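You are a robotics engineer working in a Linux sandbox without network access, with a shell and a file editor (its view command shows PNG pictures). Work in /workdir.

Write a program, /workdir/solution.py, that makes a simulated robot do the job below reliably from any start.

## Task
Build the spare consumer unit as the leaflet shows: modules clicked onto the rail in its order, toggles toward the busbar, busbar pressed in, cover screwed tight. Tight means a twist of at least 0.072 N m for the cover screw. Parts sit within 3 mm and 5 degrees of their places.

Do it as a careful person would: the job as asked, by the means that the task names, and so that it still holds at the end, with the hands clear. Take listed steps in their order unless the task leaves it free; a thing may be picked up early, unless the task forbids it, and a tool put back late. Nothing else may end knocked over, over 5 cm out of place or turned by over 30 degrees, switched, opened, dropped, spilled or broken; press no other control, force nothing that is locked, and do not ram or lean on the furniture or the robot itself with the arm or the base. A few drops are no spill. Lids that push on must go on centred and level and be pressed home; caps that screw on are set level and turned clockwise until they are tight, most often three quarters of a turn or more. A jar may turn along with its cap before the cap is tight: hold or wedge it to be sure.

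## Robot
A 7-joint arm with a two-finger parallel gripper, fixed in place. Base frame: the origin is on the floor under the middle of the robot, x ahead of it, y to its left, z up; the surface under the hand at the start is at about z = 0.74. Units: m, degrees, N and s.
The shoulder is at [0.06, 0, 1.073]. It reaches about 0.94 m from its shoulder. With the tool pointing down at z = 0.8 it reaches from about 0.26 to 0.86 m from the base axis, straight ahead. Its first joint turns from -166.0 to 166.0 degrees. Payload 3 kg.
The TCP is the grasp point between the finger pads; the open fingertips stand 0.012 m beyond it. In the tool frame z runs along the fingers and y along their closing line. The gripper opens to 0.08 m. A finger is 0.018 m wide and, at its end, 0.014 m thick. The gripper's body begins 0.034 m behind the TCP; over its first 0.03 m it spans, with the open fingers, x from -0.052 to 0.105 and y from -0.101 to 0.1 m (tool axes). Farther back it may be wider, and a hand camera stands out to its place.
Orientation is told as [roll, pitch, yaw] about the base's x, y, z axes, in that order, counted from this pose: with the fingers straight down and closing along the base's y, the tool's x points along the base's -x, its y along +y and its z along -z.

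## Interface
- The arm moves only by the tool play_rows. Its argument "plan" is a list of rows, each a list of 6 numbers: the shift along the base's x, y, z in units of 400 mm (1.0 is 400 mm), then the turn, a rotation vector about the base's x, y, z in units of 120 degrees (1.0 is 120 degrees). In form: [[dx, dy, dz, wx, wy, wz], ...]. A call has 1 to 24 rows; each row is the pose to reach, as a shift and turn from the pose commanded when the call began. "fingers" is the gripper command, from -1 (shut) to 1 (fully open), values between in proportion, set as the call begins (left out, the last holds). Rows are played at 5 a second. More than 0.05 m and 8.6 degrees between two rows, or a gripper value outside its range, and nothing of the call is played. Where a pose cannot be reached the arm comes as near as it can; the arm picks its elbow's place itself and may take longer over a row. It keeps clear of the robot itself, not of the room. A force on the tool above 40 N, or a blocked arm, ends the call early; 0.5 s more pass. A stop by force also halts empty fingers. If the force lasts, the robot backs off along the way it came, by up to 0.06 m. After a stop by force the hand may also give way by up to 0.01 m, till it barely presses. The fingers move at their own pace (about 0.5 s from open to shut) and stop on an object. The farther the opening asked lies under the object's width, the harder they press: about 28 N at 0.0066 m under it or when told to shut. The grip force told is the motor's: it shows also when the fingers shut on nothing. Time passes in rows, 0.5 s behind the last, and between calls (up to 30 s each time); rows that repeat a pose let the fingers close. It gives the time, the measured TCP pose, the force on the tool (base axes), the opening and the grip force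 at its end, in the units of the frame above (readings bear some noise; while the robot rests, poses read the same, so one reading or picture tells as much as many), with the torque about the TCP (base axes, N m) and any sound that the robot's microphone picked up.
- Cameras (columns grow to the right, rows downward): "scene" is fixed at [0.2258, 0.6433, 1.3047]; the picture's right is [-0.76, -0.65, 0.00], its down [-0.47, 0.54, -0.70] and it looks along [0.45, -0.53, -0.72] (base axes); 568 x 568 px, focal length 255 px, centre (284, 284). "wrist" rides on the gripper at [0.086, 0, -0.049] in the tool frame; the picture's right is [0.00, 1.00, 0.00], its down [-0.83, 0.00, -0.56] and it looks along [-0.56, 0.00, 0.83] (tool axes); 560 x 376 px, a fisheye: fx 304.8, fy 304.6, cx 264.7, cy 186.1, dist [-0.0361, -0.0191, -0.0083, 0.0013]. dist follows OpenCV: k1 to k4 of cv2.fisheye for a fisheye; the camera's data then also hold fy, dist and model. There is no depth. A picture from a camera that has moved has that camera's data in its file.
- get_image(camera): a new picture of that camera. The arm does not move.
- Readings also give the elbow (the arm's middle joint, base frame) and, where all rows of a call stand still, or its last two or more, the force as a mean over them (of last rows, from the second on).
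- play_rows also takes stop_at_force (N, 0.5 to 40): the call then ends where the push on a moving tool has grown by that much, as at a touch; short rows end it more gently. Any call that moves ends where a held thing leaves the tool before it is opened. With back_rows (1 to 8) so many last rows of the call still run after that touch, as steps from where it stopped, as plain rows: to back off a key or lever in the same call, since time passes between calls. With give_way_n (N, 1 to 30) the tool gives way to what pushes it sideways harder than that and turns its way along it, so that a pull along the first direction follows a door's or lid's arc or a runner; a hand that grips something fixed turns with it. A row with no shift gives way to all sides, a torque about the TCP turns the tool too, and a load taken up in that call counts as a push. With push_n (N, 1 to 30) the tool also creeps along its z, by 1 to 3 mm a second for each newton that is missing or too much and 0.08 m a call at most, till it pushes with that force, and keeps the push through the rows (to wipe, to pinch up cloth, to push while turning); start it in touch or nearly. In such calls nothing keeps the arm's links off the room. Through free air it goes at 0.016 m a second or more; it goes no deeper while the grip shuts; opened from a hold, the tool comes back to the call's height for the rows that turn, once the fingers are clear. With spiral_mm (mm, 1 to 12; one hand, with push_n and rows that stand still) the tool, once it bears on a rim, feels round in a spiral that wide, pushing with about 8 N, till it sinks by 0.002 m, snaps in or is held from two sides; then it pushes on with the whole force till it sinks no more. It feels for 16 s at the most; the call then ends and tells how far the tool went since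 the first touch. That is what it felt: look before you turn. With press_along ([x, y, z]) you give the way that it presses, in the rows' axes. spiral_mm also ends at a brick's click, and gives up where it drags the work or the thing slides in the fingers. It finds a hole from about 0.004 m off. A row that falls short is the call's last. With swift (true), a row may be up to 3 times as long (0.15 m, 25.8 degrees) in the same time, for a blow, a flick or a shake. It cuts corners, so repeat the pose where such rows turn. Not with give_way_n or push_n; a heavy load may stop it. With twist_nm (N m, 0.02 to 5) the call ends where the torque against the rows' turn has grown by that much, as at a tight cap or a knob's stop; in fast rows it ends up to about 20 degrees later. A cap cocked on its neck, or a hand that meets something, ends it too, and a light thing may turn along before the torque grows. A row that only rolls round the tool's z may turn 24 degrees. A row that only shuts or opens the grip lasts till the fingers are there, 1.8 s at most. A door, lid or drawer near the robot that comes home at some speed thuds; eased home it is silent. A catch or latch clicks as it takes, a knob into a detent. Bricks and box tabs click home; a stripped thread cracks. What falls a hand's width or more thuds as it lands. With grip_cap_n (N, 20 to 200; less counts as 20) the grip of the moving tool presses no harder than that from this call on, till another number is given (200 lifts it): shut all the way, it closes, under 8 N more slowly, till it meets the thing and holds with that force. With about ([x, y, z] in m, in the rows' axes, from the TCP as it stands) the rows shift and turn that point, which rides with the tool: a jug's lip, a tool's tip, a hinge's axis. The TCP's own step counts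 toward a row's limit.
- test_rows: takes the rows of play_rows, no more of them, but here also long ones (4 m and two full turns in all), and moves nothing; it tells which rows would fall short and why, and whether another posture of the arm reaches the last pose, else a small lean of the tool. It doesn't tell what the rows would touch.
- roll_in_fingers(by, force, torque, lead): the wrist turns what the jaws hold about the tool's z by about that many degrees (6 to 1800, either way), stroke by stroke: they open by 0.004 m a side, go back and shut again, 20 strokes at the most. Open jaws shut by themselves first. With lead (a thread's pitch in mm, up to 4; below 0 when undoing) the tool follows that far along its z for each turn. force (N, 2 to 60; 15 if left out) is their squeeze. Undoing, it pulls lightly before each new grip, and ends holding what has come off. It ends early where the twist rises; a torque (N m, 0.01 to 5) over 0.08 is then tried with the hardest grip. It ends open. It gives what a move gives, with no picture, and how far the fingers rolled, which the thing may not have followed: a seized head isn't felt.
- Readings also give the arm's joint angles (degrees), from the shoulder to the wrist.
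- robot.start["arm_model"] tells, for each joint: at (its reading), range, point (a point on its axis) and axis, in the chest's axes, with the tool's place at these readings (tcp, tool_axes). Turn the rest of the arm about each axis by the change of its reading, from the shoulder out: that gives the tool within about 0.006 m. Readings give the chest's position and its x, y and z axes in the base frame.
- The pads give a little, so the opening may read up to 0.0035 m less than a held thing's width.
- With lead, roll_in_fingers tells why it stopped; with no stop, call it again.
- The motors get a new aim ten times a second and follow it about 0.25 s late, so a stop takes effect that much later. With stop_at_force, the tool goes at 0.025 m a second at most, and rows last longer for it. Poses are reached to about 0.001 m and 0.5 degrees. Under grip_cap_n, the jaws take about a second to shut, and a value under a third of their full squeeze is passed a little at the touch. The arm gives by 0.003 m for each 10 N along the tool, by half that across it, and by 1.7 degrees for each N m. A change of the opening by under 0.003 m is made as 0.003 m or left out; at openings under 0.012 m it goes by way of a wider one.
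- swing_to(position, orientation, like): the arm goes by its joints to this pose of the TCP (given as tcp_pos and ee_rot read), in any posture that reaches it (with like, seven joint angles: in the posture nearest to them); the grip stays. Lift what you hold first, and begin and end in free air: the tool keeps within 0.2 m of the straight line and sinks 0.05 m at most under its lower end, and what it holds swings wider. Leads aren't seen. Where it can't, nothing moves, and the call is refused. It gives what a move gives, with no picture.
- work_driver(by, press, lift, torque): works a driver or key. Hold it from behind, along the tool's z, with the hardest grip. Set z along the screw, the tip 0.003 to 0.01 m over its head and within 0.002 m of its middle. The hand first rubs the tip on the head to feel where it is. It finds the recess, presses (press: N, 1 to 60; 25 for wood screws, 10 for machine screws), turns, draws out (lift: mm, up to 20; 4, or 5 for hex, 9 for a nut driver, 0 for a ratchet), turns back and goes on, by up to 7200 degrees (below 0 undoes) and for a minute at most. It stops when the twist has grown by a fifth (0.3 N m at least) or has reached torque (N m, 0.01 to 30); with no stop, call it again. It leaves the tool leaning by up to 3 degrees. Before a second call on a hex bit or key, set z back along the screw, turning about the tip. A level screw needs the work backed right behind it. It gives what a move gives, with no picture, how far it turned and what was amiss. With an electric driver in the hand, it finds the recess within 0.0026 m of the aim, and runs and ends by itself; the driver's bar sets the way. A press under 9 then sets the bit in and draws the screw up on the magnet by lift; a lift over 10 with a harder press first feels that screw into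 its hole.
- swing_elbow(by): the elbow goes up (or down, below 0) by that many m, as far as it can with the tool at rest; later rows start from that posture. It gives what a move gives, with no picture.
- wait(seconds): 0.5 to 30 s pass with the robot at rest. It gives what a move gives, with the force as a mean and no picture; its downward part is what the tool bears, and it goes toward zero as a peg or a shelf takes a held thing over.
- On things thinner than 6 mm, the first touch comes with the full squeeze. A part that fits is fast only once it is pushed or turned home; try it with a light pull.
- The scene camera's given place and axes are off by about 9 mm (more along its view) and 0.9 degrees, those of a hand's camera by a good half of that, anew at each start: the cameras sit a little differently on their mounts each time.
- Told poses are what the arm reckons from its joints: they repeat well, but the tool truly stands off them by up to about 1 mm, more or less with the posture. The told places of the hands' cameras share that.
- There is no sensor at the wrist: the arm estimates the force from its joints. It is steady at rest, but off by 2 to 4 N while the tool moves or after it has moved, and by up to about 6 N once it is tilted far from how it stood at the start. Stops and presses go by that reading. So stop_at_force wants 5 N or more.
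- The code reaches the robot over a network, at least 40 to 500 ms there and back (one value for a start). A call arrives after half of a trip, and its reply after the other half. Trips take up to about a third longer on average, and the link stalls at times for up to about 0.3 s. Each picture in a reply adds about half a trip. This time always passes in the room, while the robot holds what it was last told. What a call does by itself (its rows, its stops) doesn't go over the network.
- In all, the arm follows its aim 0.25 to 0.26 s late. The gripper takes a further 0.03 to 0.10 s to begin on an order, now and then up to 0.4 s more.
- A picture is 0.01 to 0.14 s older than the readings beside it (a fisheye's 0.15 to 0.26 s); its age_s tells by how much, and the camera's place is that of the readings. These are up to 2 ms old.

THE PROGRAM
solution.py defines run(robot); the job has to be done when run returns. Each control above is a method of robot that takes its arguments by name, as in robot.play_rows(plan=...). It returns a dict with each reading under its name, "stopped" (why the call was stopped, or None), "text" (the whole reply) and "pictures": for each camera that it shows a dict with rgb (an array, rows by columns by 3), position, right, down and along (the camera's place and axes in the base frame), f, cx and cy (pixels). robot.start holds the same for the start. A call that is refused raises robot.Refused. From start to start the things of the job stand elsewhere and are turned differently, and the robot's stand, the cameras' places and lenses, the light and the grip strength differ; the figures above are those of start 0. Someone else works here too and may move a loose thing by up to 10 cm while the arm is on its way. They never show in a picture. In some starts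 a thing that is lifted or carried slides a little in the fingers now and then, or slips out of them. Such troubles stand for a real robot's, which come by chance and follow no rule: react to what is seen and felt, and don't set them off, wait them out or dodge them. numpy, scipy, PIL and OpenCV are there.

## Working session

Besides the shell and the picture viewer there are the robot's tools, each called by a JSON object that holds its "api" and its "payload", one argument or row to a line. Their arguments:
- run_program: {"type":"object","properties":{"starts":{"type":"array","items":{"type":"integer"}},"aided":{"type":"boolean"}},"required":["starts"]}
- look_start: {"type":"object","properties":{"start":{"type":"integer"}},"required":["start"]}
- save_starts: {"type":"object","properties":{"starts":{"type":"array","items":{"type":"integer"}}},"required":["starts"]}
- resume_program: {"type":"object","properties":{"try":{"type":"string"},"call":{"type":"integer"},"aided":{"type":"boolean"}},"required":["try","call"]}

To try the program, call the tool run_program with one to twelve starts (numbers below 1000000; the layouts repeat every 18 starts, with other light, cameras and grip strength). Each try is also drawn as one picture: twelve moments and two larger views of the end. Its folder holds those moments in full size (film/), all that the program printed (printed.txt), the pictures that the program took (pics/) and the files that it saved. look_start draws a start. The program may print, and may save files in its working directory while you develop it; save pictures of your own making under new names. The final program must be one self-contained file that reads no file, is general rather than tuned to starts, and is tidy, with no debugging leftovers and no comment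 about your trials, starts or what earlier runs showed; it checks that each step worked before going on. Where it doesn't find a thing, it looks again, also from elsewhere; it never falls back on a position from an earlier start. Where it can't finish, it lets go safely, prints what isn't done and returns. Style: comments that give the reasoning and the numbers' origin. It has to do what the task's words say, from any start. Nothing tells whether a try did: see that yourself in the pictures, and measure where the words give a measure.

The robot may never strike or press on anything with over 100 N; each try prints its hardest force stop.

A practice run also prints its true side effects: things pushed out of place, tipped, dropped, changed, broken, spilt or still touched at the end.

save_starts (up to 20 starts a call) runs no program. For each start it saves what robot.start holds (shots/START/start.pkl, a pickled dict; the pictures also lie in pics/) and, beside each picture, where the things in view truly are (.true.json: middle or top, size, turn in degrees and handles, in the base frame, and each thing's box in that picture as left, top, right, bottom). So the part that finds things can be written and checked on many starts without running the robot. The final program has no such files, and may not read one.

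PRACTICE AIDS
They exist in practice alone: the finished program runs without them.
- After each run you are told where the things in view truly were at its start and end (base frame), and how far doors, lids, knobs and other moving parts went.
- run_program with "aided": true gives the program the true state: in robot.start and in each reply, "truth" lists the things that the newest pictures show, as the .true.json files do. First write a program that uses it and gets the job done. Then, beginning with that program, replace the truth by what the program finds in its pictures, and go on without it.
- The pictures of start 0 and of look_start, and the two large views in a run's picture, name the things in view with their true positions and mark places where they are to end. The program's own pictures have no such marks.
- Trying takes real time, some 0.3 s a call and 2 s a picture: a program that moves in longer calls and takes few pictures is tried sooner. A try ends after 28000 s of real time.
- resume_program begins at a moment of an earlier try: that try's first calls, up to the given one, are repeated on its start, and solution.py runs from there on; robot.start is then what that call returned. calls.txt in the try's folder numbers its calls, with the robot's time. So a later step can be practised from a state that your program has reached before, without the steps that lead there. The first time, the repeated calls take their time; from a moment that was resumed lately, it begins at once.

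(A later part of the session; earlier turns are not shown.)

```bash
cd /workdir; cat src/d_find.py
```

```text
# ---------------------------------------------------------------------------- finding things

def blobs(mask, smallest):
    count, labels, stats, _ = cv2.connectedComponentsWithStats(np.uint8(mask))
    return [np.argwhere(labels == k)[:, ::-1] for k in range(1, count) if stats[k, 4] >= smallest]


def find_base(view):
    """The unit's base in one picture, or None. Its green and its blue terminal strip lie
    108 mm apart, which makes a guess of each such pair; the edges then decide."""
    board_top = 0.74 - BENCH  # the task gives the bench's height roughly
    spots = {paint: [view.on_level(b, board_top + 0.014).mean(0) for b in blobs(view.paints[paint] > 127, 25)]
             for paint in ("green", "blue")}
    best, best_share = None, 0.45
    for green, blue in itertools.product(spots["green"], spots["blue"]):
        if abs(np.linalg.norm(green - blue) - 0.108) > 0.025:
            continue
        for skew in (0, -5, 5):
            base = Thing("base", BASE, pose((*(green + blue)[:2] / 2, board_top))
                         @ turn(Z, bearing(green - blue) - 90 + skew) @ shift(x=-0.056))
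            slide(base, [view], (), grid(0.021, 0.0015))
            share = fit([base], [view], reaches=(5, 4, 3, 2, 1.5), give=LEVEL)
            if share > best_share and view.sees(carry(base.pose, BASE.edges)).mean() > 0.6:
                best, best_share = base, share
    return best


def colour_match(thing, views, others):
    """How well the pictures show the thing's paints. Each paint counts alike, so that a
    small toggle of the wrong colour spoils the match."""
    found = {}
    for view in views:
        points, paints = view.faces(thing, others)
        for paint in set(paints) & set(view.paints):
            pixels = view.project(points[paints == paint])
            found.setdefault(paint, []).extend(view.paint(paint, pixels))
    means = [np.mean(values) for values in found.values()]
    return float(np.exp(np.log(np.add(means, 0.01)).mean())) if means else 0.0


def best_views(thing, views, others, count):
    """The views that show the most of the thing, from nearest."""
    def worth(view):
        seen = view.sees(carry(thing.pose, thing.shape.skin[::5]), others).mean()
        return seen ** 2 / np.linalg.norm(view.pose[:3, 3] - thing.middle) ** 2
    return sorted(views, key=worth, reverse=True)[:count]


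def lowered(shape, rotation):
    """The shape, turned so, as it rests on level ground with its middle over the origin."""
    x, y, _ = carry(rotation, shape.middle)
    return shift(-x, -y, -carry(rotation, shape.edges)[:, 2].min()) @ rotation


def ground_under(point, frame):
    """The height of the board or of the bench at a point, in the board frame."""
    local = carry(inverse(frame), point)
    return np.where((local[..., :2] > BOARD.low[:2]).all(-1) & (local[..., :2] < BOARD.high[:2]).all(-1), 0.0, BENCH)


def level_cells(area, cell):
    return np.stack(np.meshgrid(np.arange(*area[:2], cell), np.arange(*area[2:], cell), [0.0], indexing="ij"), -1)[:, :, 0]


class Plan:
    """The pictures thrown onto level planes over a part of the board frame. On the plane
    of a thing's top face all of them agree about its paint; elsewhere they smear."""

    def __init__(self, views, frame, area, cell, hiders=()):
        self.views, self.frame, self.cell, self.hiders = views, frame, cell, hiders
        self.cells = level_cells(area, cell)
        self.cells[..., 2] = ground_under(carry(frame, self.cells), frame)
        self.sights = {}

    def level(self, paint, height):
        if height not in self.sights:
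            points = carry(self.frame, self.cells.reshape(-1, 3) + height * Z)
            self.sights[height] = []
            for view in self.views:
                steepness = unit(view.pose[:3, 3] - points)[:, 2]
                seen = np.flatnonzero(view.sees(points, self.hiders))
                self.sights[height].append((view, np.int32(seen), np.float32(view.project(points[seen])),
                                            np.float16(steepness[seen] ** 4)))
        total, weights = np.zeros((2, self.cells[..., 0].size), np.float32)
        for view, seen, pixels, weight in self.sights[height]:
            total[seen] += weight * view.paint(paint, pixels)
            weights[seen] += weight
        return (total / (weights + 0.05)).reshape(self.cells.shape[:2])

    def guesses(self, shape, rest, taken, count):
        """The likeliest poses for a shape that rests so: where its top faces are filled
        with their paints and the rim around them is not."""
        spots = grid(shape.radius + 3 * self.cell, self.cell)
        size = int(np.sqrt(len(spots)))
        eye = Z * 20.0  # far enough for the rays to be parallel
        rays = unit(spots - eye)
        depth = shape.depth(carry(inverse(rest), eye), rays @ rest[:3, :3])
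        tops = eye + rays * (np.minimum(depth, 21)[:, None] + 0.05 * MM)
        paints = shape.paint_at(carry(inverse(rest), tops))
        heights = np.round(tops[:, 2] / (4 * self.cell)) * 4 * self.cell
        layers = []
        for paint, height in sorted(set(zip(paints, heights))):
            face = np.float32((paints == paint) & (heights == height)).reshape(size, size)
            if paint in self.views[0].paints and face.sum() > 3:
                rim = cv2.dilate(face, np.ones((5, 5))) * (paints != paint).reshape(size, size)
                layers.append(((face / face.sum() - 0.7 * rim / max(rim.sum(), 1)), np.sqrt(face.sum()),
                               self.level(paint, height)))
        yaws = np.arange(0, 360, 10)
        merit = np.zeros((len(yaws), *self.cells.shape[:2]), np.float32)
        for k, yaw in enumerate(yaws):
            spin = cv2.getRotationMatrix2D((size // 2, size // 2), float(yaw), 1)
            for kernel, weight, level in layers:
                merit[k] += weight * cv2.filter2D(level, -1, cv2.warpAffine(kernel, spin, (size, size)),
                                                  borderType=cv2.BORDER_CONSTANT)
        merit /= sum(weight for _, weight, _ in layers)
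        merit[:, taken] = -1
        found = []
        for _ in range(count):
            k, i, j = np.unravel_index(merit.argmax(), merit.shape)
            found.append((merit[k, i, j], self.frame @ pose(self.cells[i, j]) @ turn(Z, yaws[k]) @ rest))
            near = np.linalg.norm(self.cells - self.cells[i, j], axis=2) < 0.6 * shape.radius
            merit[(np.abs(wrap(yaws - yaws[k])) <= 40)[:, None, None] & near] = -1
        return found


def soak(thing, views, others):
    """Moves a thing until its faces lie within the patches of their paints. That is
    coarser than fitting edges, but draws it in from much further off."""
    probes = np.diag([0.0005] * 3 + [0.01] * 3)
    for _ in range(2):
        parts = []
        for view in views:
            points, paints = view.faces(thing, others)
            parts += [(view, view.distances(paint), carry(inverse(thing.pose), points[paints == paint][::3]))
                      for paint in set(paints) & set(view.paints)]
        if not parts:
            return

        def misses(step):
            where = nudged(thing.pose, step, thing.middle)
            return np.concatenate([v.sample(far, v.project(carry(where, p))) for v, far, p in parts])

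        for _ in range(6):
            miss = misses(np.zeros(6))
            slope = np.stack([misses(p) - misses(-p) for p in probes], 1) / 2
            weighted = slope.T / (1 + miss / 3)
            step = np.linalg.solve(weighted @ slope + 0.05 * np.eye(6), -weighted @ miss)
            thing.pose = nudged(thing.pose, 1.5 * probes @ step, thing.middle)


def measure(thing, views, others, frame):
    """Fits a thing that is about in place. It is taken to lie flat on the ground unless
    another pose fits clearly better. Gives a merit: 0.3 to 0.8 for a true fit."""
    views = best_views(thing, views, others, 5)
    reaches = (6, 4, 3, 2, 1.5)
    if thing.shape.round:
        thing.pose = unrolled(thing.pose)
    local = inverse(frame) @ thing.pose
    spot = pose((*carry(local, thing.shape.middle)[:2], ground_under(thing.middle, frame)))

    def weigh(trial, give):
        share = fit([trial], views, others, reaches, give)
        points = carry(trial.pose, trial.shape.skin)
        sunk = carry(inverse(frame), points)[:, 2] - ground_under(points, frame) < -3 * MM
        return share * colour_match(trial, views, others) * (sunk.mean() < 0.02)

    merit = weigh(thing, FREE if len(views) > 1 else RESTING)  # one view doesn't tell the distance
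    for rotation in thing.shape.rests:
        spin = local[:3, :3] @ rotation[:3, :3].T
        if spin[2, 2] > 0.94:
            flat = thing.placed(frame @ spot @ turn(Z, bearing(spin[:, 0])) @ lowered(thing.shape, rotation))
            flat_merit = weigh(flat, RESTING)
            points = carry(flat.pose, flat.shape.skin)
            nothing_to_lean_on = np.ptp(ground_under(points, frame)) == 0 and all(
                o.shape.distance(carry(inverse(o.pose), points[points[:, 2] > points[:, 2].min() + 2 * MM])).min() > 1.5 * MM
                for o in others if np.linalg.norm(o.middle - flat.middle) < o.shape.radius + flat.shape.radius)
            if flat_merit > (0.6 if nothing_to_lean_on else 0.9) * merit:
                thing.pose, merit = flat.pose, flat_merit
    return merit


def overlap(thing, others):
    """Whether a thing would reach more than about 3 mm into any of the others."""
    def enters(a, b):
        core = a.shape.skin[::3] - 2 * MM * a.shape.normals[::3]
        return b.shape.distance(carry(inverse(b.pose) @ a.pose, core)).min() < -1.5 * MM

    return any(np.linalg.norm(o.middle - thing.middle) < o.shape.radius + thing.shape.radius
               and (enters(thing, o) or enters(o, thing)) for o in others)


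def find(thing, plan, others):
    """The best fit of a thing among a plan's guesses: (merit, pose)."""
    taken = Relief(others, plan.frame).under(plan.cells) > 20 * MM
    guesses = [g for rotation in thing.shape.rests
               for g in plan.guesses(thing.shape, lowered(thing.shape, rotation), taken, 8)]
    guesses = [thing.placed(where) for _, where in sorted(guesses, key=lambda g: -g[0])]
    raised = [o for o in others if o.shape is not BOARD]
    guesses = list(itertools.islice((g for g in guesses if not overlap(g, raised)), 6))
    fits = [(0.0, None)]

    def weigh(guess):
        merit = measure(guess, plan.views, others, plan.frame)
        fits.append((merit * (not overlap(guess, others)), guess.pose))

    for guess in guesses:
        guess = guess.placed(guess.pose)
        slide(guess, best_views(guess, plan.views, others, 4), others, grid(0.008, 0.001))
        weigh(guess)
    if max(merit for merit, _ in fits) < 0.4:  # it may lean on something
        for guess, roll in itertools.product(guesses[:3], (0, -45, 45, -90, 90)):
            length = guess.pose[:3, np.argmax(thing.shape.high - thing.shape.low)]
            guess = guess.placed(nudged(guess.pose, np.r_[0, 0, 0, np.radians(roll) * length], guess.middle))
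            soak(guess, best_views(guess, plan.views, others, 5), others)
            weigh(guess)
    return max(fits, key=lambda f: f[0])


def find_leaflet(views, others, frame):
    """The leaflet leans back on its stand behind the board; the hand has to keep off it."""
    best = (0.0, None)
    views = best_views(Thing("leaflet", LEAFLET, frame @ shift(x=0.15) @ LEAFLET.rests[0]), views, others, 4)
    shifts = grid(1, 1 / 15, 0.04 * frame[:3, 0], 0.045 * frame[:3, 1])
    for yaw, y in itertools.product(range(-8, 9, 4), (-0.09, 0, 0.09)):
        leaflet = Thing("leaflet", LEAFLET, frame @ shift(0.145, y, BENCH) @ turn(Z, yaw) @ LEAFLET.rests[0])
        slide(leaflet, views, others, shifts)
        share = fit([leaflet], views, others, (10, 6, 4, 2, 1.5), RESTING)
        best = max(best, (share * colour_match(leaflet, views, others), leaflet.pose), key=lambda f: f[0])
    return best


def find_specks(views, things, ground, area):
    """Spots where a screw may lie, the likeliest first: small hollows in the pictures' tone."""
    cells = level_cells(area, 1.5 * MM)
    cells[..., 2] = ground.under(cells) + 4 * MM
    points, on_cover = carry(ground.frame, cells), cells[..., 2] > COVER_TOP
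    total, weights = np.zeros((2, *cells.shape[:2]), np.float32)
    for view in views:
        seen = view.sees(points.reshape(-1, 3), things).reshape(total.shape)
        seen, pixels = cv2.erode(np.uint8(seen), disc(3)) > 0, view.project(points)
        tone = np.where(on_cover, *(view.sample(view.tone(on_white), pixels) for on_white in (True, False)))
        tone = cv2.GaussianBlur(tone, (0, 0), 0.8)
        filled = cv2.dilate(np.where(seen, tone, np.float32(-9)), disc(11))
        filled = cv2.erode(np.where(seen, filled, np.float32(9)), disc(11))
        toward = view.pose[:3, 3] - points
        weight = seen * (0.25 * toward[..., 2] / (toward ** 2).sum(-1)) ** 2
        total += weight * np.sqrt(view.paint("steel", pixels) * np.clip((filled - tone) / 0.2, 0, 1))
        weights += weight
    merit = cv2.GaussianBlur((total / (weights + 0.15)) ** 2, (0, 0), 1.5)
    specks = []
    while merit.max() > 0.25 and len(specks) < 8:
        specks.append(points[np.unravel_index(merit.argmax(), merit.shape)])
        merit[np.linalg.norm(points - specks[-1], axis=2) < 0.015] = 0
    return specks



class CloseUps:
    """What a few pictures from near show round a point where a screw may lie. A screw's edges
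    are lost among its glints, so its silhouette is matched to what stands out from the ground."""

    SIZE = 120  # pixels

    def __init__(self, views, point, relief):
        self.views, self.point, self.relief = views, point, relief
        self.corners = [np.round(view.project(point)) - self.SIZE // 2 for view in views]
        pixels = np.stack(np.meshgrid(*[np.arange(self.SIZE)] * 2), -1)
        self.on_cover = relief.under(carry(inverse(relief.frame), point)) > COVER_TOP
        tones = [view.sample(view.tone(self.on_cover), pixels + corner) for view, corner in zip(views, self.corners)]
        self.patches = [np.clip((cv2.morphologyEx(tone, cv2.MORPH_CLOSE, disc(31)) - tone - 0.03) / 0.15, 0, 1)
                        for tone in tones]

    def silhouette(self, k, points):
        """The head's and the shank's outlines in view k, as blurred as the picture is."""
        fine = np.zeros((3 * self.SIZE,) * 2, np.uint8)
        for part in np.split(self.views[k].project(points) - self.corners[k], 2):
            cv2.fillConvexPoly(fine, cv2.convexHull(np.int32((3 * part + 1) * 16)), 255, shift=4)
        return cv2.GaussianBlur(cv2.resize(fine, None, fx=1 / 3, fy=1 / 3, interpolation=cv2.INTER_AREA) / np.float32(255), (0, 0), 1.2)

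    def merit(self, where, first=0):
        """The silhouette's mean correlation with the pictures; what is sunk in a hole is hidden."""
        points = carry(inverse(self.relief.frame) @ where, SCREW_RINGS)
        if where[2, 2] > 0.99 or self.on_cover:
            points[:, 2] = np.maximum(points[:, 2], self.relief.under(points))
        merits = []
        for k in range(len(self.views))[first:]:
            shown = self.silhouette(k, carry(self.relief.frame, points))
            near = cv2.dilate(np.uint8(shown > 0.01), disc(5)) > 0
            a, b = (m[near] - m[near].mean() for m in (shown, self.patches[k])) if near.any() else np.zeros((2, 1))
            merits.append(a @ b / np.sqrt((a @ a) * (b @ b + 0.02 * len(b)) + 1e-9))
        return float(np.mean(merits))

    def guess(self, rotations, heights):
        """The best of the rotations, with the screw's middle near the point at one of the heights."""
        spots = (self.point * (1, 1, 0) + grid(0.013, 0.0007) + np.outer(heights, Z)[:, None]).reshape(-1, 3)
        pixels = [view.project(spots) - corner for view, corner in zip(self.views, self.corners)]
        best = (-np.inf, None)
        for rotation in rotations:
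            centred, total = rotation @ pose(-SCREW.middle), 0
            for k, view in enumerate(self.views):
                inside = self.silhouette(k, carry(centred, SCREW_RINGS) + self.point)
                kernel = inside - 0.5 * (cv2.dilate(inside, disc(7)) - inside)
                kernel = kernel[20:-20, 20:-20]
                total += view.sample(cv2.filter2D(self.patches[k] - 0.35, -1, kernel), pixels[k])
            best = max(best, (total.max(), pose(spots[total.argmax()]) @ centred), key=lambda b: b[0])
        return best[1]

    def polish(self, where, free, first=0):
        """Moves a pose in those of its six ways that are free: (merit, pose)."""
        ways = np.diag([MM] * 3 + [0.1] * 3)[list(free)]

        def moved(x):
            return nudged(where, x @ ways, carry(where, SCREW.middle))

        result = minimize(lambda x: -self.merit(moved(x), first), np.zeros(len(ways)), method="Nelder-Mead",
                          options=dict(initial_simplex=np.eye(len(ways) + 1, len(ways), -1), xatol=0.05, fatol=0.002))
        return -result.fun, moved(result.x)

    def screw(self):
        """(merit, pose) of a screw that lies flat, leans on a step, or stands or leans in a hole.
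        A true one has a merit over 0.7. Its x axis is level."""
        frame = self.relief.frame
        levels = frame[2, 3] + np.unique(self.relief.under(carry(inverse(frame), self.point) + grid(0.014, 0.002)))
        yaws = [turn(Z, yaw) for yaw in range(0, 360, 12)]
        lying = carry(lowered(SCREW, SCREW.rests[0]), SCREW.middle)[2]
        fits = [self.polish(self.guess([yaw @ SCREW.rests[0] for yaw in yaws], levels + lying), (0, 1, 5))]
        for tilts in ((20, 40, 60), (105, 125, 150)) if len(levels) > 1 else ():  # head up, tip up
            leaning = [yaw @ turn(X, tilt) for yaw in yaws[::2] for tilt in tilts]
            merit, where = self.polish(self.guess(leaning, np.arange(levels[0] + 0.004, levels[0] + 0.016, 0.0015)), range(6))
            fits.append((merit - 0.04, where))
        for hole in self.relief.holes:
            if np.linalg.norm(hole - self.point) < 0.025:
                # In the block it hangs by its head. In the cover it may stand at any depth.
                for height in (5, 8.5, 14) if self.on_cover else (4,):
                    fits.append(self.polish(pose(hole + height * MM * Z, frame[:3, :3]), range(2 + self.on_cover)))
                if self.on_cover:
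                    leaning = [pose(hole) @ yaw @ turn(X, tilt) @ shift(z=0.014) for yaw in yaws for tilt in (15, 30, 45)]
                    merit, where = self.polish(max(leaning, key=self.merit), range(6))
                    fits.append((merit - 0.04, where))
        merit, where = max(fits, key=lambda f: f[0])
        # The newest picture was taken in the posture that is to grip, and shares its error.
        where = self.polish(where, (0, 1), first=-1)[1]
        return merit, unrolled(where) if where[2, 2] < 0.99 else where
```

```bash
cd /workdir; cat src/e_plan.py
```

```text
# ---------------------------------------------------------------------------- room for the hand

class Relief:
    """The height of the highest thing over each square mm of the board frame. What is
    clear of it can also come straight down to there and leave straight up."""

    CORNER, SIZE = np.array([-0.4, -0.75]), np.array([900, 1500])

    def __init__(self, things, frame):
        self.frame = frame
        heights = np.full(self.SIZE, BENCH, np.float32)
        boxes = [carry(inverse(frame) @ thing.pose, list(itertools.product(*hull)))
                 for thing in things for hull in thing.shape.slices]
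        for corners in sorted(boxes, key=lambda c: c[:, 2].max()):
            footprint = cv2.convexHull(np.int32((corners[:, :2] - self.CORNER)[:, ::-1] / MM * 16))
            cv2.fillConvexPoly(heights, footprint, float(corners[:, 2].max()), shift=4)
        self.widened = {0: heights}
        self.holes = [carry(thing.pose, hole[[0, 1, 3]]) for thing in things for hole in thing.shape.holes]

    def widen(self, margin):
        if margin not in self.widened:
            self.widened[margin] = cv2.dilate(self.widened[0], disc(2 * margin + 1))
        return self.widened[margin]

    def under(self, points, margin=0):
        """The greatest height within a margin (mm) of each point of the board frame."""
        cells = np.clip((points[..., :2] - self.CORNER) / MM + 0.5, 0, self.SIZE - 1).astype(np.int32)
        return self.widen(margin)[cells[..., 0], cells[..., 1]]

    def clearance(self, poses, points, margin):
        """For each pose: how high over all things a cloud of points stays that rides on it."""
        local = np.float32(inverse(self.frame) @ np.reshape(poses, (-1, 4, 4)))
        spots = np.float32(points) @ local[:, :3, :3].transpose(0, 2, 1) + local[:, None, :3, 3]
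        return (spots[..., 2] - self.under(spots, margin)).min(1)


def swept(profile, ys, step):
    """Points round a profile in the tool's x and z, at each of the ys (mm)."""
    profile = np.array(profile, float)
    ring = np.vstack([np.linspace(a, b, int(np.ceil(np.linalg.norm(b - a) / step)), endpoint=False)
                      for a, b in zip(profile, np.roll(profile, -1, 0))])
    return np.array([(x, y, z) for x, z in ring for y in ys]) * MM


# The hand, from the task's figures: its tapered body, the camera's cube on its stalk, the
# box on the other side, and the wrist.
FINGERTIP = 12.3 * MM
HAND = np.vstack([
    swept([(-24, -34), (24, -34), (32, -70), (32, -104), (-32, -104), (-32, -70)], np.linspace(-101, 101, 27), 9),
    swept([(70, -52), (84, -43), (100, -52), (107, -64), (100, -85), (30, -105), (30, -85)], np.linspace(-21, 21, 6), 9),
    swept([(-53, -45), (-28, -45), (-28, -104), (-53, -104)], np.linspace(-21, 21, 6), 9),
    swept([(-48, -104), (48, -104), (55, -260), (-55, -260)], np.linspace(-45, 45, 7), 16)])
FINGER = np.vstack([swept([(-9, 12.3), (9, 12.3), (9, -6), (-9, -6)], np.linspace(0, 14, 6), 3),
                    swept([(-10.5, -6), (10.5, -6), (10.5, -20), (-10.5, -20)], (0, 7, 14, 17, 20), 4),
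                    swept([(-10.5, -20), (10.5, -20), (10.5, -36), (-10.5, -36)], (5, 12, 19, 23, 27), 4)])
# The forearm and the joints behind the wrist are taken as a row of balls.
BALL = 0.075 * unit(np.array(list(itertools.product((-1, -0.5, 0, 0.5, 1), (-1, -0.5, 0, 0.5, 1), (-1, -0.2)))))


def fingers(opening):
    one = FINGER + opening / 2 * Y
    return np.vstack([one, one * (1, -1, 1)])


def arm_ease(joints, relief, tools):
    """Joints.solve's ease, but -1 also where the forearm would meet something."""
    angles, ease = joints.solve(tools)
    points = carry(inverse(relief.frame), joints.forward(np.radians(angles))[2])
    elbow, wrist = points[:, 3], points[:, 5]
    balls = np.stack([wrist + (elbow - wrist) * part for part in (0, 0.2, 0.4)], 1)[:, :, None] + BALL
    return np.where((balls[..., 2] > relief.under(balls, 15)).all((1, 2)), ease, -1.0)


# ---------------------------------------------------------------------------- grips

# tool: the tool's pose in the part's frame; room: how far each finger stands off before it
# shuts; cost: how much less sure the grip is than the part's best one; mounts: whether the
# part can be put in its place with it; rough: whether it may turn any way in the pads.
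Grip = collections.namedtuple("Grip", "tool width room cost mounts rough", defaults=[False])


def both_ways(at, down, closing, width, room, cost, mounts=False):
    """The two grips with the TCP at a point and the fingers along down (mm)."""
    return [Grip(pose(np.array(at) * MM, np.column_stack([np.cross(y, down), y, down])),
                 width * MM, room * MM, cost, mounts) for y in (closing, -closing)]


def sin_cos(degrees):
    return np.sin(np.radians(degrees)), np.cos(np.radians(degrees))


def module_grips(shape):
    """A module is longer than the jaws open, so it is mostly taken by the ends of its nose.
    Leaning fingers turn a lying module upright, or reach a far one."""
    half = float(shape.high[1] / MM)
    grips = []
    for lean in (0, 12, 24, 35, 45, 55, 65, 75, 90):
        s, c = sin_cos(lean)
        height = 44.1 + 2 + 12.3 * c + 9 * s  # the finger's lowest corner clears the shoulder
        insets = [0] * (lean < 50) + [half] * (lean > 20) + [half - 8] * (lean > 20 and half > 12)
        for side, inset in itertools.product(BOTH if lean else (1,), insets):
            # The fingers are wider than a module, so they keep 2 mm away from its neighbour.
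            grips += both_ways((0, -side * inset + 2 * (lean < 20), height), (0, side * s, -c), X, 44.8, 6,
                               0.3 * (inset == half), mounts=lean < 20)
    for lean in (0, -20, 20, -35, 35, -50, 50):  # by the nose's sides, to move it only
        s, c = sin_cos(lean)
        grips += both_ways((0, 0, 56), (s, 0, -c), Y, 2 * half, 5, 0.3)
    for side, lean in itertools.product(BOTH, (0, -20, 20)):  # lying, from notch to nose
        s, c = sin_cos(lean)
        grips += both_ways((4, -side * (half - 1), 36.6), (s, side * c, 0), Z, 62.8, 5, 0.5)
    return grips


def busbar_grips():
    """By the ends of its tab. The fingers' end faces just clear the bar, and when they lean,
    the ground that it lies on; a lean of about 45 degrees brings it from lying to upright."""
    grips = []
    for lean, side in itertools.product((0, 15, 35, 40, 45, 50, 65, 78, 90), BOTH):
        s, c = sin_cos(lean)
        x = 3.5 - 9 * c if lean > 20 else 0
        z = 17.3 + (9 * s if x - 9 * c > -4.2 else (x + 4.2) * s / c)
        grips += both_ways((side * (x - 12.3 * s), 0, z + 12.3 * c), (side * s, 0, -c), Y, 27.8, 6, 0, mounts=lean < 55)
    # Lying, from its back to its prongs' tips, to move it only.
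    for side, lean, y in itertools.product(BOTH, (0, -30, 30), (0, -27, 27, -45, 45)):
        s, c = sin_cos(lean)
        width = 16.8 if y else 25.8
        grips += both_ways((side * (3.5 - 12.3 * c - 9 * abs(s)), y - 12.3 * s, width / 2), (side * c, s, 0), Z,
                           width, 5, 1 + abs(y) / 40 + abs(lean) / 10)
    return grips


def cover_grips():
    return [grip for side, lean in itertools.product(BOTH, (0, -15, 15)) for s, c in [sin_cos(lean)]
            for grip in both_ways((46 * side, 0, 40.2 + 12.3 * c + 9 * abs(s)), (0, s, -c), X, 11.4, 8,
                                  abs(lean) / 10, mounts=True)]


def screw_grips():
    """By the head, which comes 2.5 mm inside the fingers' ends and as far inside their
    corners, so that leaning fingers reach it on the ground. Leaning by 50 degrees there, the
    most that the hand allows, they have to lean by 31 degrees to hold it upright."""
    grips = both_ways((0, 0, 8.8), -Z, X, 8.4, 4, 0, mounts=True)
    for lean, x in itertools.product((31, 41, 56, 81, 106, 130, 155), (-6.2, 0, 6.2)):
        s, c = sin_cos(lean)
        grips += both_ways((0, x * c + 9.8 * s, -2 - x * s + 9.8 * c), (0, -s, -c), X, 8.4, 4,
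                           0.5 * (lean > 31), mounts=lean < 45)
    return grips


def driver_grips():
    """By the handle, so near to its butt that this can swing in between the fingers; by the
    handle's neck or, at a pinch, by the shank to move it only."""
    places = ((178, 32.5, (57, 72, 87), 0), (135, 28.5, (60, 87, 115), 1), (116, 25.5, (60, 87, 115), 2),
              (92, 5.4, (87, 110), 6))
    return [grip for z, width, leans, cost in places for lean, room in itertools.product(leans, (6, 3))
            for s, c in [sin_cos(lean)] for up in [1 if width > 6 else 5]
            for grip in both_ways((0, up * s, z + up * c), (0, -s, -c), X, width, room, cost + (room < 6), lean == 57)]


class Part(Thing):
    """A loose thing with its grips and its place in the unit (base's frame). It is the same
    again when turned about its z by any of spins."""

    def __init__(self, name, shape, place, grips, spins=(0,)):
        super().__init__(name, shape)
        self.place, self.grips, self.spins = place, grips, spins
        self.home = None  # where it lay when it was first taken
        self.mounted, self.tight, self.failures = False, False, collections.Counter()
        # True edge fits have merits from 0.35 up, false ones up to 0.1; the driver's shape is
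        # rough. A screw's silhouette gives 0.7 or more, a stain on the bench up to 0.55.
        self.least_merit = 0.62 if shape is SCREW else 0.12 if shape is DRIVER else 0.2

    def spun(self, where):
        return [where @ turn(Z, spin) for spin in self.spins]


Move = collections.namedtuple("Move", "part start grip goal final cost")


class Planner:
    """Finds the cheapest way to bring a part to its place, by one grip or by way of
    free places on the bench where it is put down and taken anew."""

    def __init__(self, joints, part, others, frame):
        self.joints, self.part, self.frame = joints, part, frame
        self.relief = Relief(others, frame)

    def costs(self, poses, grips=None):
        """For each of the part's poses and each grip: its cost, or infinity."""
        relief, grips = self.relief, grips or self.part.grips
        tools = np.reshape(poses, (-1, 1, 4, 4)) @ np.array([grip.tool for grip in grips])
        tilt = np.degrees(np.arccos(np.clip(-tools[..., 2, 2], -1, 1)))
        costs = np.where((tilt < 76) & (np.abs(tools[..., 2, 1]) < 0.4), (tilt / 50) ** 2, np.inf)
        for k, grip in enumerate(grips):
            tips = fingers(grip.width + 2 * grip.room)
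            # Cloud, margin beside it (mm) and under it, and the cost of having less.
            for cloud, beside, below, cost in ((tips, 1, 0.2 * MM, np.inf), (HAND, 5, 1.5 * MM, np.inf),
                                               (tips, 5, 0, 1), (HAND, 15, 6 * MM, 1)):
                live = np.flatnonzero(np.isfinite(costs[:, k]))
                costs[live, k] += np.where(relief.clearance(tools[live, k], cloud, beside) > below, 0, cost)
            costs[:, k] += grip.cost + 2 * self.part.failures[id(grip)]
        live = np.isfinite(costs)
        if live.any():
            parts = np.array_split(tools[live], 1 + live.sum() // 1000)
            ease = np.concatenate([arm_ease(self.joints, relief, part) for part in parts])
            costs[live] += np.where(ease > 4, np.maximum(0, 20 - ease) ** 2 / 50, np.inf)
        return costs

    def free_places(self, keep_off=None, rests=None):
        """Resting poses on the roomiest flat spots of board and bench that the arm reaches
        well, away from a point that is to be cleared."""
        relief, shape = self.relief, self.part.shape
        spots = grid(0.6, 0.01)
        x0, x1, y0, y1 = BENCH_TOP
        inside = np.minimum.reduce([spots[:, 0] - x0, x1 - spots[:, 0], spots[:, 1] - y0, y1 - spots[:, 1]])
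        reach = np.linalg.norm((carry(self.frame, spots) - self.joints.points[0])[:, :2], axis=1)
        spots = spots[(inside > 0.05) & (reach > 0.33) & (reach < 0.74)]
        if keep_off is not None:
            spots = spots[np.linalg.norm((carry(self.frame, spots) - keep_off)[:, :2], axis=1) > 0.17]
        spots[:, 2] = ground_under(carry(self.frame, spots), self.frame)
        # Roomy is far from the things that stand high, and from any step.
        cells = np.int32((spots[:, :2] - relief.CORNER) / MM).T
        heights = relief.widen(0)
        to_high, to_step = (cv2.distanceTransform(np.uint8(free), cv2.DIST_L2, 3)[cells[0], cells[1]] for free in
                            (heights < 25 * MM, relief.widen(1) == heights))
        roominess = np.where(to_step > 14, np.minimum(to_high, 130) + 2 * np.minimum(to_step, 50), -1)
        places = []
        for _ in range(16):
            best = roominess.argmax()
            if roominess[best] < 0:
                break
            roominess[np.linalg.norm(spots - spots[best], axis=1) < 0.06] = -1
            for rotation, yaw in itertools.product(rests or shape.rests, range(0, 360, 30)):
                place = pose(spots[best]) @ turn(Z, yaw) @ lowered(shape, rotation)
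                points = carry(place, shape.skin[::2])
                level = spots[best, 2]
                if relief.under(points, 5).max() < level + MM and relief.under(points).min() > level - MM \
                        and points[:, 0].min() > x0 + 0.01 and np.abs(points[:, 1]).max() < y1 - 0.01:
                    places.append(self.frame @ place)
        return places

    def first_move(self, goals, stops=()):
        """The first move of the cheapest way to one of the goals, or None; without goals, it
        ends on one of the stops. Each putting down costs 3, each metre carried to it 2."""
        part = self.part
        starts, places = part.spun(part.pose), [*goals, *stops]
        taking = self.costs(starts)
        if not places or not np.isfinite(taking).any():
            return None
        costs = self.costs(places)
        costs[:len(goals), [not grip.mounts for grip in part.grips]] = np.inf
        away = np.array([np.linalg.norm(place[:3, 3] - starts[0][:3, 3]) for place in places])
        left = np.r_[np.zeros(len(goals)), np.full(len(stops), np.inf)]
        for _ in range(3):
            by_grip = (costs + left[:, None]).min(0)
            left = np.minimum(left, (costs + by_grip).min(1) + 3 + 2 * away)
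        if not goals:  # where it is easily taken again
            left = costs.min(1) + 2 * away
        total = taking.min(0) + costs + left[:, None]
        place, grip = np.unravel_index(total.argmin(), total.shape)
        if np.isfinite(total.min()):
            return Move(part, starts[taking[:, grip].argmin()], part.grips[grip], places[place],
                        bool(place < len(goals)), total.min())
        return None

    def pinch(self):
        """For a screw in a tight spot: a move to a free place with any pose of the hand that
        gets its head between the pads, however it then turns in them. Or None."""
        part, relief = self.part, self.relief
        tips, head = fingers(25 * MM), carry(part.pose, -2 * MM * Z)
        ground = self.frame[2, 3] + ground_under(carry(part.pose, SCREW_RINGS), self.frame).min()
        tools, costs = [], []
        pitches, rolls = (0, -2, 2, -4, 4, -7, 7, -12, 12, -20, 20, -30, 30), (0, -2.5, 2.5, -5, 5, -10, 10)
        for yaw, pitch, roll in itertools.product(range(0, 360, 10), pitches, rolls):
            tool = self.frame @ tool_pose((0, 0, 0), yaw, pitch) @ turn(X, roll)
            sunk = (tips @ tool[2, :3]).min()
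            skew = abs(tool[:3, 1] @ part.pose[:3, 2])  # best held across or end to end
            for x in (0, -3, 3, -6, 6):
                at = part.middle + x * MM * tool[:3, 0]
                tools.append(pose(at + (ground + 0.5 * MM - sunk - at[2]) / tool[2, 2] * tool[:3, 2], tool[:3, :3]))
                x, _, z = np.abs(carry(inverse(tools[-1]), head)) / MM
                costs.append(3 * skew * np.sqrt(1 - skew ** 2) + abs(pitch) / 30 + abs(roll) / 10
                             + max(0, x - 5) / 2 + max(0, z - 9) if x < 10 and z < 12 else np.inf)
        tools, costs = np.array(tools), np.array(costs)
        for cloud, beside, below, cost in ((tips, 1, 0.2 * MM, np.inf), (HAND, 1, MM, np.inf), (tips, 3, 0, 1),
                                           (HAND, 3, 2 * MM, 2), (HAND, 6, 3 * MM, 1), (HAND, 12, 6 * MM, 1)):
            live = np.flatnonzero(np.isfinite(costs))
            for some in np.array_split(live, 1 + len(live) // 500):
                costs[some] += np.where(relief.clearance(tools[some], cloud, beside) > below, 0, cost)
        best = np.argsort(costs)[:300]
        costs = costs[best] + np.where(arm_ease(self.joints, relief, tools[best]) > 4, 0, np.inf)
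        if not np.isfinite(costs.min()):
            return None
        grip = Grip(inverse(part.pose) @ tools[best[costs.argmin()]], 19 * MM, 3 * MM, 0, False, rough=True)
        as_it_lies = pose(rotation=(inverse(self.frame) @ part.pose)[:3, :3])
        places = np.array(self.free_places(part.middle, [as_it_lies]))
        putting = self.costs(shift(z=2 * MM) @ places, [grip])[:, 0] + np.minimum(self.costs(places).min(1), 10) \
            + 4 * np.linalg.norm(places[:, :3, 3] - part.middle, axis=1)
        return Move(part, part.pose, grip, shift(z=2 * MM) @ places[putting.argmin()], False, 4 + costs.min())


def next_move(joints, part, goals, things, frame):
    """The next move that brings a part nearer to its goals: of the part itself, or else
    of one of the fewest loose neighbours without which there is room to take it."""
    def planner(mover, gone=()):
        return Planner(joints, mover, [t for t in things if t is not mover and t not in gone], frame)

    def best(planner):
        direct = planner.first_move(goals)
        if direct and direct.cost < 3.5:  # no way by a stop costs less
            return direct
        move = planner.first_move(goals, planner.free_places(None if goals else part.middle))
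        return move or (planner.pinch() if part.shape is SCREW else None)

    move = best(planner(part))
    if move:
        return move
    near = sorted((t for t in things if t is not part and isinstance(t, Part) and not t.mounted),
                  key=lambda t: t.shape.distance(carry(inverse(t.pose), [part.middle]))[0])[:5]
    for gone in itertools.chain(*(itertools.combinations(near, count) for count in (1, 2, 3, 4))):
        if best(planner(part, gone)):
            for mover in map(planner, gone):
                move = mover.first_move((), mover.free_places(part.middle))
                if move:
                    return move
    raise Trouble(f"there is no way to take the {part.name}")
```

```bash
cd /workdir; cat src/f_bench.py
```

```text
# ---------------------------------------------------------------------------- the bench

# The leaflet's row from right to left, which is also the order of its steps: name, units
# of width, and the paints of nose and toggle.
ROW = [("main switch", 2, "white", "red"), ("safety switch", 2, "grey", "black"),
       ("green breaker", 1, "green", "black"), ("red breaker", 1, "red", "black"),
       *[("blue breaker", 1, "blue", "black")] * 2, *[("yellow breaker", 1, "yellow", "black")] * 2,
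       ("blank module", 1, "black", None)]

# Views that cover the board and the bench beside it, from sides that see between the
# modules: x and y of the target, distance, heading and dip.
SURVEY = [(-0.08, -0.36, 0.3, 0, 80), (-0.1, -0.18, 0.3, 0, 85), (-0.12, 0, 0.28, 0, 85),
          (-0.1, 0.16, 0.28, 0, 85), (-0.04, 0.3, 0.3, 0, 80), (-0.02, 0.38, 0.3, 40, 70),
          (0.03, 0.27, 0.27, 90, 65), (-0.16, 0.05, 0.25, 90, 70), (-0.16, -0.2, 0.25, -70, 70),
          (0.1, -0.3, 0.25, -70, 80), (0.16, -0.07, 0.35, 0, 50)]


class Bench:
    """What is known of the things on the bench, and the looking that finds it out."""

    def __init__(self, arm):
        self.arm, self.mount = arm, Mount()
        picture = arm.robot.start["pictures"]["wrist"]
        self.camera = inverse(arm.pose) @ View(picture, arm.pose, arm.opening, self.mount).told
        self.base, self.board = Thing("base", BASE), Thing("board", BOARD)
        self.leaflet = Thing("leaflet", LEAFLET)
        self.modules, edge = [], -5.5 * PITCH
        for name, units, nose, toggle in ROW:
            shape = module_shape(units, nose, toggle)
            self.modules.append(Part(name, shape, shift(0, edge + units * PITCH / 2, SEAT), module_grips(shape)))
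            edge += units * PITCH
        self.busbar = Part("busbar", BUSBAR, shift(-0.0355, PITCH / 2, 0.0418), busbar_grips(), spins=(0, 180))
        self.cover = Part("cover", COVER, shift(z=POST_TOP - 0.0337), cover_grips())
        # A screw is let go with its tip 5 mm into the cover.
        self.screws = [Part("cover screw", SCREW, shift(0, side * POST_Y, PLATE + 0.013), screw_grips(), range(0, 360, 15))
                       for side in BOTH]
        self.driver = Part("screwdriver", DRIVER, pose(CORNER + 0.012 * Y) @ turn(X, -57), driver_grips(), (0, 180))
        # Large and coloured things first: each that is found rules out guesses for the rest.
        self.loose = [self.cover, self.driver, *self.modules[2:8], *self.modules[:2], self.modules[8], self.busbar]
        self.held, self.in_hand = None, None

    def things(self, *but):
        """All that has a known place outside the hand."""
        return [t for t in (self.base, self.board, self.leaflet, *self.loose, *self.screws)
                if t.pose is not None and t is not self.held and t not in but]

    @property
    def frame(self):
        return self.board.pose if self.board.pose is not None else self.base.pose

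    @property
    def heading(self):
        return bearing(self.frame[:3, 0])

    def ground(self):
        """What a screw may lie on."""
        return Relief([self.board] + [self.cover] * self.cover.mounted, self.frame)

    def at(self, x=0.0, y=0.0, z=0.0):
        """A point of the board frame."""
        return carry(self.frame, (x, y, z))

    def cloud(self):
        """Points on all that rides on the tool."""
        load = [carry(self.in_hand, self.held.shape.skin[::2])] if self.held else []
        return np.vstack([HAND, fingers(self.arm.opening), *load])

    def travel(self, goal):
        """Goes to a pose by the lowest route that is clear and within reach. Low, because
        a thing that slips from the fingers should not fall far."""
        arm = self.arm
        if self.frame is None:
            return arm.move(*arm.route(goal, 0), step=0.045)
        relief, cloud = Relief(self.things(), self.frame), self.cloud()
        # What has not been found yet may stand as high as a module on its end.
        lowest = 0.12 if any(part.pose is None for part in self.loose) else 0.06
        # Only a goal near the gap in the last joint's range may be reached from either side.
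        ways = (False, True)[:1 + (abs(arm.joints.roll_for(goal) - arm.joints.limits[6].mean()) > 150)]
        if abs(arm.reply["joint angles"][2]) > 50:  # the elbow has swung out
            arm.lift_elbow()
        heights = self.frame[2, 3] + lowest + np.array([0, 3, 6, 9, 13, 18, 25]) / 100
        for drawn_in, other_way, height in itertools.product((False, True), ways, heights):
            route = arm.route(goal, height, other_way, drawn_in)
            across = [route[0]] + [m for a, b in zip(route, route[1:-1]) for m in arm.line(a, b, 0.02)]
            if relief.clearance(across, cloud, 8).min() > 0.012 and arm.reaches(route):
                return arm.move(*route, step=0.03 if self.held else 0.045)
        raise NoWay("the arm has no clear way there")

    def snap(self):
        picture = self.arm.listen(self.arm.robot.get_image(camera="wrist"))["pictures"]["wrist"]
        return View(picture, self.arm.pose, self.arm.opening, self.mount)

    def tool_to_see(self, target, distance, yaw, dip):
        """The tool's pose from which the camera looks at the target along a heading,
        dipped by so many degrees under the horizontal."""
        own_dip = np.degrees(np.arcsin(self.camera[2, 2]))
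        tool = tool_pose((0, 0, 0), yaw, dip - own_dip)
        camera = tool @ self.camera
        return pose(target - distance * camera[:3, 2] - camera[:3, 3]) @ tool

    def look(self, target, distance, yaw, dip, unhidden=False):
        """A picture from as near to the asked side as the arm has room and reaches with ease,
        and if so asked, from where nothing hides the target."""
        wishes = sorted(itertools.product((0, -15, 15, -30, 30, -50, 50, -75, 75, -110, 110, -145, 145),
                                          (0, -8, -16, -24, -32), (0, 30, 70)),
                        key=lambda w: abs(w[0]) + 2 * abs(w[1]) + w[2])
        tools = np.array([self.tool_to_see(target, distance + far * MM, yaw + a, max(40, dip + b))
                          for a, b, far in wishes])
        if self.frame is None:
            ease = self.arm.joints.solve(tools)[1]
        else:
            relief = Relief(self.things(), self.frame)
            ease = np.where(relief.clearance(tools, self.cloud(), 15) > 0.015,
                            arm_ease(self.arm.joints, relief, tools), -1)
        if unhidden:
            sight = Relief(self.things(*self.screws), self.frame).clearance(
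                tools @ self.camera, np.outer(np.arange(0.02, distance - 0.012, 0.003), Z), 4)
            ease = np.where(sight > 0, ease, np.minimum(ease, 2))
        for _ in range(4):
            best = np.argmax(np.minimum(ease, 10))
            if ease[best] < 2:
                break
            try:
                self.travel(tools[best])
                return self.snap()
            except NoWay:
                ease[[abs(a - wishes[best][0]) < 25 for a, _, _ in wishes]] = -1
        raise NoWay("the arm has no room to look")

    def find_board(self):
        """Looks down from high up, first where the hand stands and then further round."""
        ahead = bearing(self.arm.pose[:3, 3])
        for swing in (0, 35, -35, -70, 70, -105, 105):
            azimuth = np.clip(ahead + swing, -120, 120)
            base = find_base(self.look(carry(turn(Z, azimuth), (0.6, 0, 0.75)), 0.42, azimuth, 72))
            if base:
                self.base.pose = base.pose
                return
        raise Trouble("the unit's base is nowhere to be seen")

    def calibrate(self):
        """The base is fixed, so views of it from all round tell both where it is and how
        the camera sits: turning the hand shows the offset across the tool, tilting it the
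        offset along the tool. Each view differs little enough from the last to be matched."""
        sightings = []
        for yaw, dip, distance in ((0, 80, 0.27), (0, 48, 0.24), (45, 66, 0.24), (90, 56, 0.22),
                                   (100, 88, 0.24), (150, 80, 0.25), (-60, 60, 0.24)):
            view = self.look(self.at(z=0.02), distance, self.heading + yaw, dip)
            # First the base alone is laid into the new picture; its edges found there
            # are then within the joint fit's reach.
            seen = self.base.placed(self.frame)
            slide(seen, [view], (), grid(0.012, 0.001, *view.pose[:3, :2].T))
            fit([seen], [view], reaches=(5, 4, 3, 2, 1.5))
            sightings.append((view, inverse(view.pose) @ seen.pose))
            self._solve_mount(sightings)
        views = [view for view, _ in sightings]
        if fit([self.base], views, reaches=(2, 1.5, 1.5), give=LEVEL, mount=self.mount) < 0.5:
            raise Trouble("the pictures of the base don't agree")
        # The base's lit faces tell how the camera renders white.
        whites = np.vstack([view.sample(view.rgb, view.project(points[paints == "white"]))
                            for view in views for points, paints in [view.faces(self.base, ())]])
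        whites = whites[whites.max(1) < 248]
        self.mount.white = np.median(whites / whites[:, 1:2], 0) * np.percentile(whites[:, 1], 80)
        return views

    def _solve_mount(self, sightings):
        corners = np.array(list(itertools.product(*zip(BASE.low, BASE.high))))

        def misses(x):
            self.mount.error = x[:6]
            self.base.pose = pose(x[6:9]) @ turn(Z, x[9])
            apart = [carry(view.pose @ seen, corners) - carry(self.frame, corners) for view, seen in sightings]
            return np.r_[np.ravel(apart) / MM, x[:6] / MOUNT_SPREAD]

        start = np.r_[self.mount.error, self.frame[:3, 3], self.heading]
        misses(least_squares(misses, start, loss="soft_l1", x_scale="jac").x)

    def survey(self):
        return [self.look(self.at(x, y), distance, self.heading + yaw, dip) for x, y, distance, yaw, dip in SURVEY]

    def get_to_know(self):
        """Finds the board, calibrates the camera and finds all that lies about."""
        self.board.pose = None
        self.find_board()
        close = self.calibrate()
        self.board.pose = self.base.pose
        views = self.survey()
        # The long board fixes the heading better than the base alone can.
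        fit([self.base, self.board], close + views, reaches=(5, 4, 3, 2, 1.5, 1.5), give=LEVEL, mount=self.mount)
        self.leaflet.pose = find_leaflet(views, self.things(self.leaflet), self.frame)[1]
        self.seek(views, (-0.28, 0.2, -0.52, 0.52))
        self.seek_screws(views + close, (-0.24, 0.16, -0.52, 0.52), self.screws)

    def align(self, view):
        """The base slides when it is pushed with 12 N, and the arm's reckoning is off by up to
        1 mm with its posture. So each part is aimed at the unit as its last picture shows it."""
        shown = self.cover if self.cover.mounted else self.base
        others = self.things(shown) + ([self.held.placed(view.tool @ self.in_hand)] if self.held else [])
        for reach in (0, 0.015, 0.11):
            trial = shown.placed(shown.pose)
            slide(trial, [view], others, grid(reach, max(MM, reach / 50)))
            if fit([trial], [view], others, (4, 3, 2, 1.5), RESTING) > 0.5:
                break
        else:
            raise Trouble("the unit isn't where it was")
        moved = trial.pose @ inverse(shown.pose)
        for thing in self.things():
            if thing is self.base or getattr(thing, "mounted", False):
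                thing.pose = moved @ thing.pose

    def examine(self, point):
        """Looks from near at a point where a screw may lie: (merit, pose, views). Two views
        will do for one that clearly lies flat; which way up a leaning one is takes more."""
        merit, where, views = 0.0, None, []
        for yaw, dip in ((0, 82), (75, 62), (-75, 62), (130, 70)):
            try:
                views.append(self.look(point, 0.14, bearing(point) + yaw, dip, unhidden=True))
            except NoWay:
                continue
            merit, where = CloseUps(views, point, self.ground()).screw()
            plain = abs(where[2, 2] - SCREW.rests[0][2, 2]) < 0.01 or where[2, 2] > 0.99
            if merit < min(0.6, 0.25 + 0.15 * len(views)) or len(views) > 1 and merit > 0.75 and plain:
                break
        return merit, where, views

    def seek_screws(self, views, area, screws):
        """Tries to find, by what these views show, those of the screws that have no known place."""
        for speck in find_specks(views, self.things(), self.ground(), area):
            missing = [screw for screw in screws if screw.pose is None]
            if missing and all(np.linalg.norm(s.middle - speck) > 0.015 for s in self.screws if s.pose is not None):
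                merit, where, _ = self.examine(speck)
                if merit > missing[0].least_merit:
                    missing[0].pose = where

    def measure(self, part, views):
        """Measures a part anew that is about where it was; tells whether it is there."""
        if part.shape is SCREW:
            merit, where = CloseUps(views, part.middle, self.ground()).screw()
        else:
            trial = part.placed(part.pose)
            merit, where = measure(trial, views, self.things(part), self.frame), trial.pose
        if merit > part.least_merit:
            part.pose = min(part.spun(where), key=lambda m: gap(m, part.pose)[1])
        return merit > part.least_merit

    def seek(self, views, area):
        """Tries to find in these views whatever has no known place."""
        plan = Plan(views, self.frame, area, 0.003)
        for part in self.loose:
            if part.pose is None:
                merit, where = find(part, plan, self.things())
                if merit > part.least_merit:
                    # The cover is to go on the way round that it lies.
                    backward = part is self.cover and where[:3, 0] @ self.frame[:3, 0] < 0
                    part.pose = where @ turn(Z, 180 * backward)

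    def review(self, views, but=()):
        """Checks the loose things that the views show well; gives those that are gone."""
        gone = []
        for part in self.loose:
            if part.pose is None or part.mounted or part is self.held or part in but:
                continue
            others = self.things(part)
            points = carry(part.pose, part.shape.skin[::3])
            if max(view.sees(points, others).mean() for view in views) > 0.7:
                trial = part.placed(part.pose)
                if measure(trial, views, others, self.frame) < part.least_merit:
                    gone.append(part)
                elif gap(trial.pose, part.pose)[0] > 2 * MM:
                    part.pose = trial.pose
        return gone

    def search(self, part, last_seen):
        """Looks for a part that isn't where it was: round that spot first, then everywhere."""
        part.pose = None
        x, y, _ = carry(inverse(self.frame), last_seen)
        for attempt in range(3):
            if attempt == 0:
                area = (x - 0.17, x + 0.17, y - 0.17, y + 0.17)
                views = [self.look(self.at(x + dx, y + dy), 0.28, self.heading + yaw, 78) for dx, dy, yaw in
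                         ((-0.05, 0, 0), (0, -0.06, -60), (0.04, 0, 0), (0, 0.06, 70))]
            else:
                area = (-0.26, 0.3, -0.61, 0.61)
                views = self.survey() + [self.look(self.at(dx, 0.48 * side), 0.3, self.heading + 50 * side * attempt, 70)
                                         for side in BOTH for dx in (-0.12, 0.08)]
            for other in self.review(views):
                other.pose = None
            self.seek(views, area)
            if part.shape is SCREW:
                self.seek_screws(views, area, [part])
            if part.pose is not None:
                return
        raise Trouble(f"the {part.name} is nowhere to be seen")

    def locate(self, part):
        """Makes sure of a part and its neighbours in fresh views, which it gives."""
        sought = []
        for _ in range(4):
            if part.pose is None:
                self.search(part, self.at())
            views = [self.look(part.middle, 0.23, bearing(part.middle), 72)]
            gone = self.review(views, sought)
            if part.shape is SCREW and not gone:
                merit, where, views = self.examine(part.middle)
                if merit > part.least_merit:
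                    part.pose = where
                else:
                    gone = [part]
            if not gone:
                return views
            sought += gone
            for missed in gone:
                if missed.pose is not None:
                    self.search(missed, missed.middle)
        raise Trouble(f"the things round the {part.name} are unclear")
```

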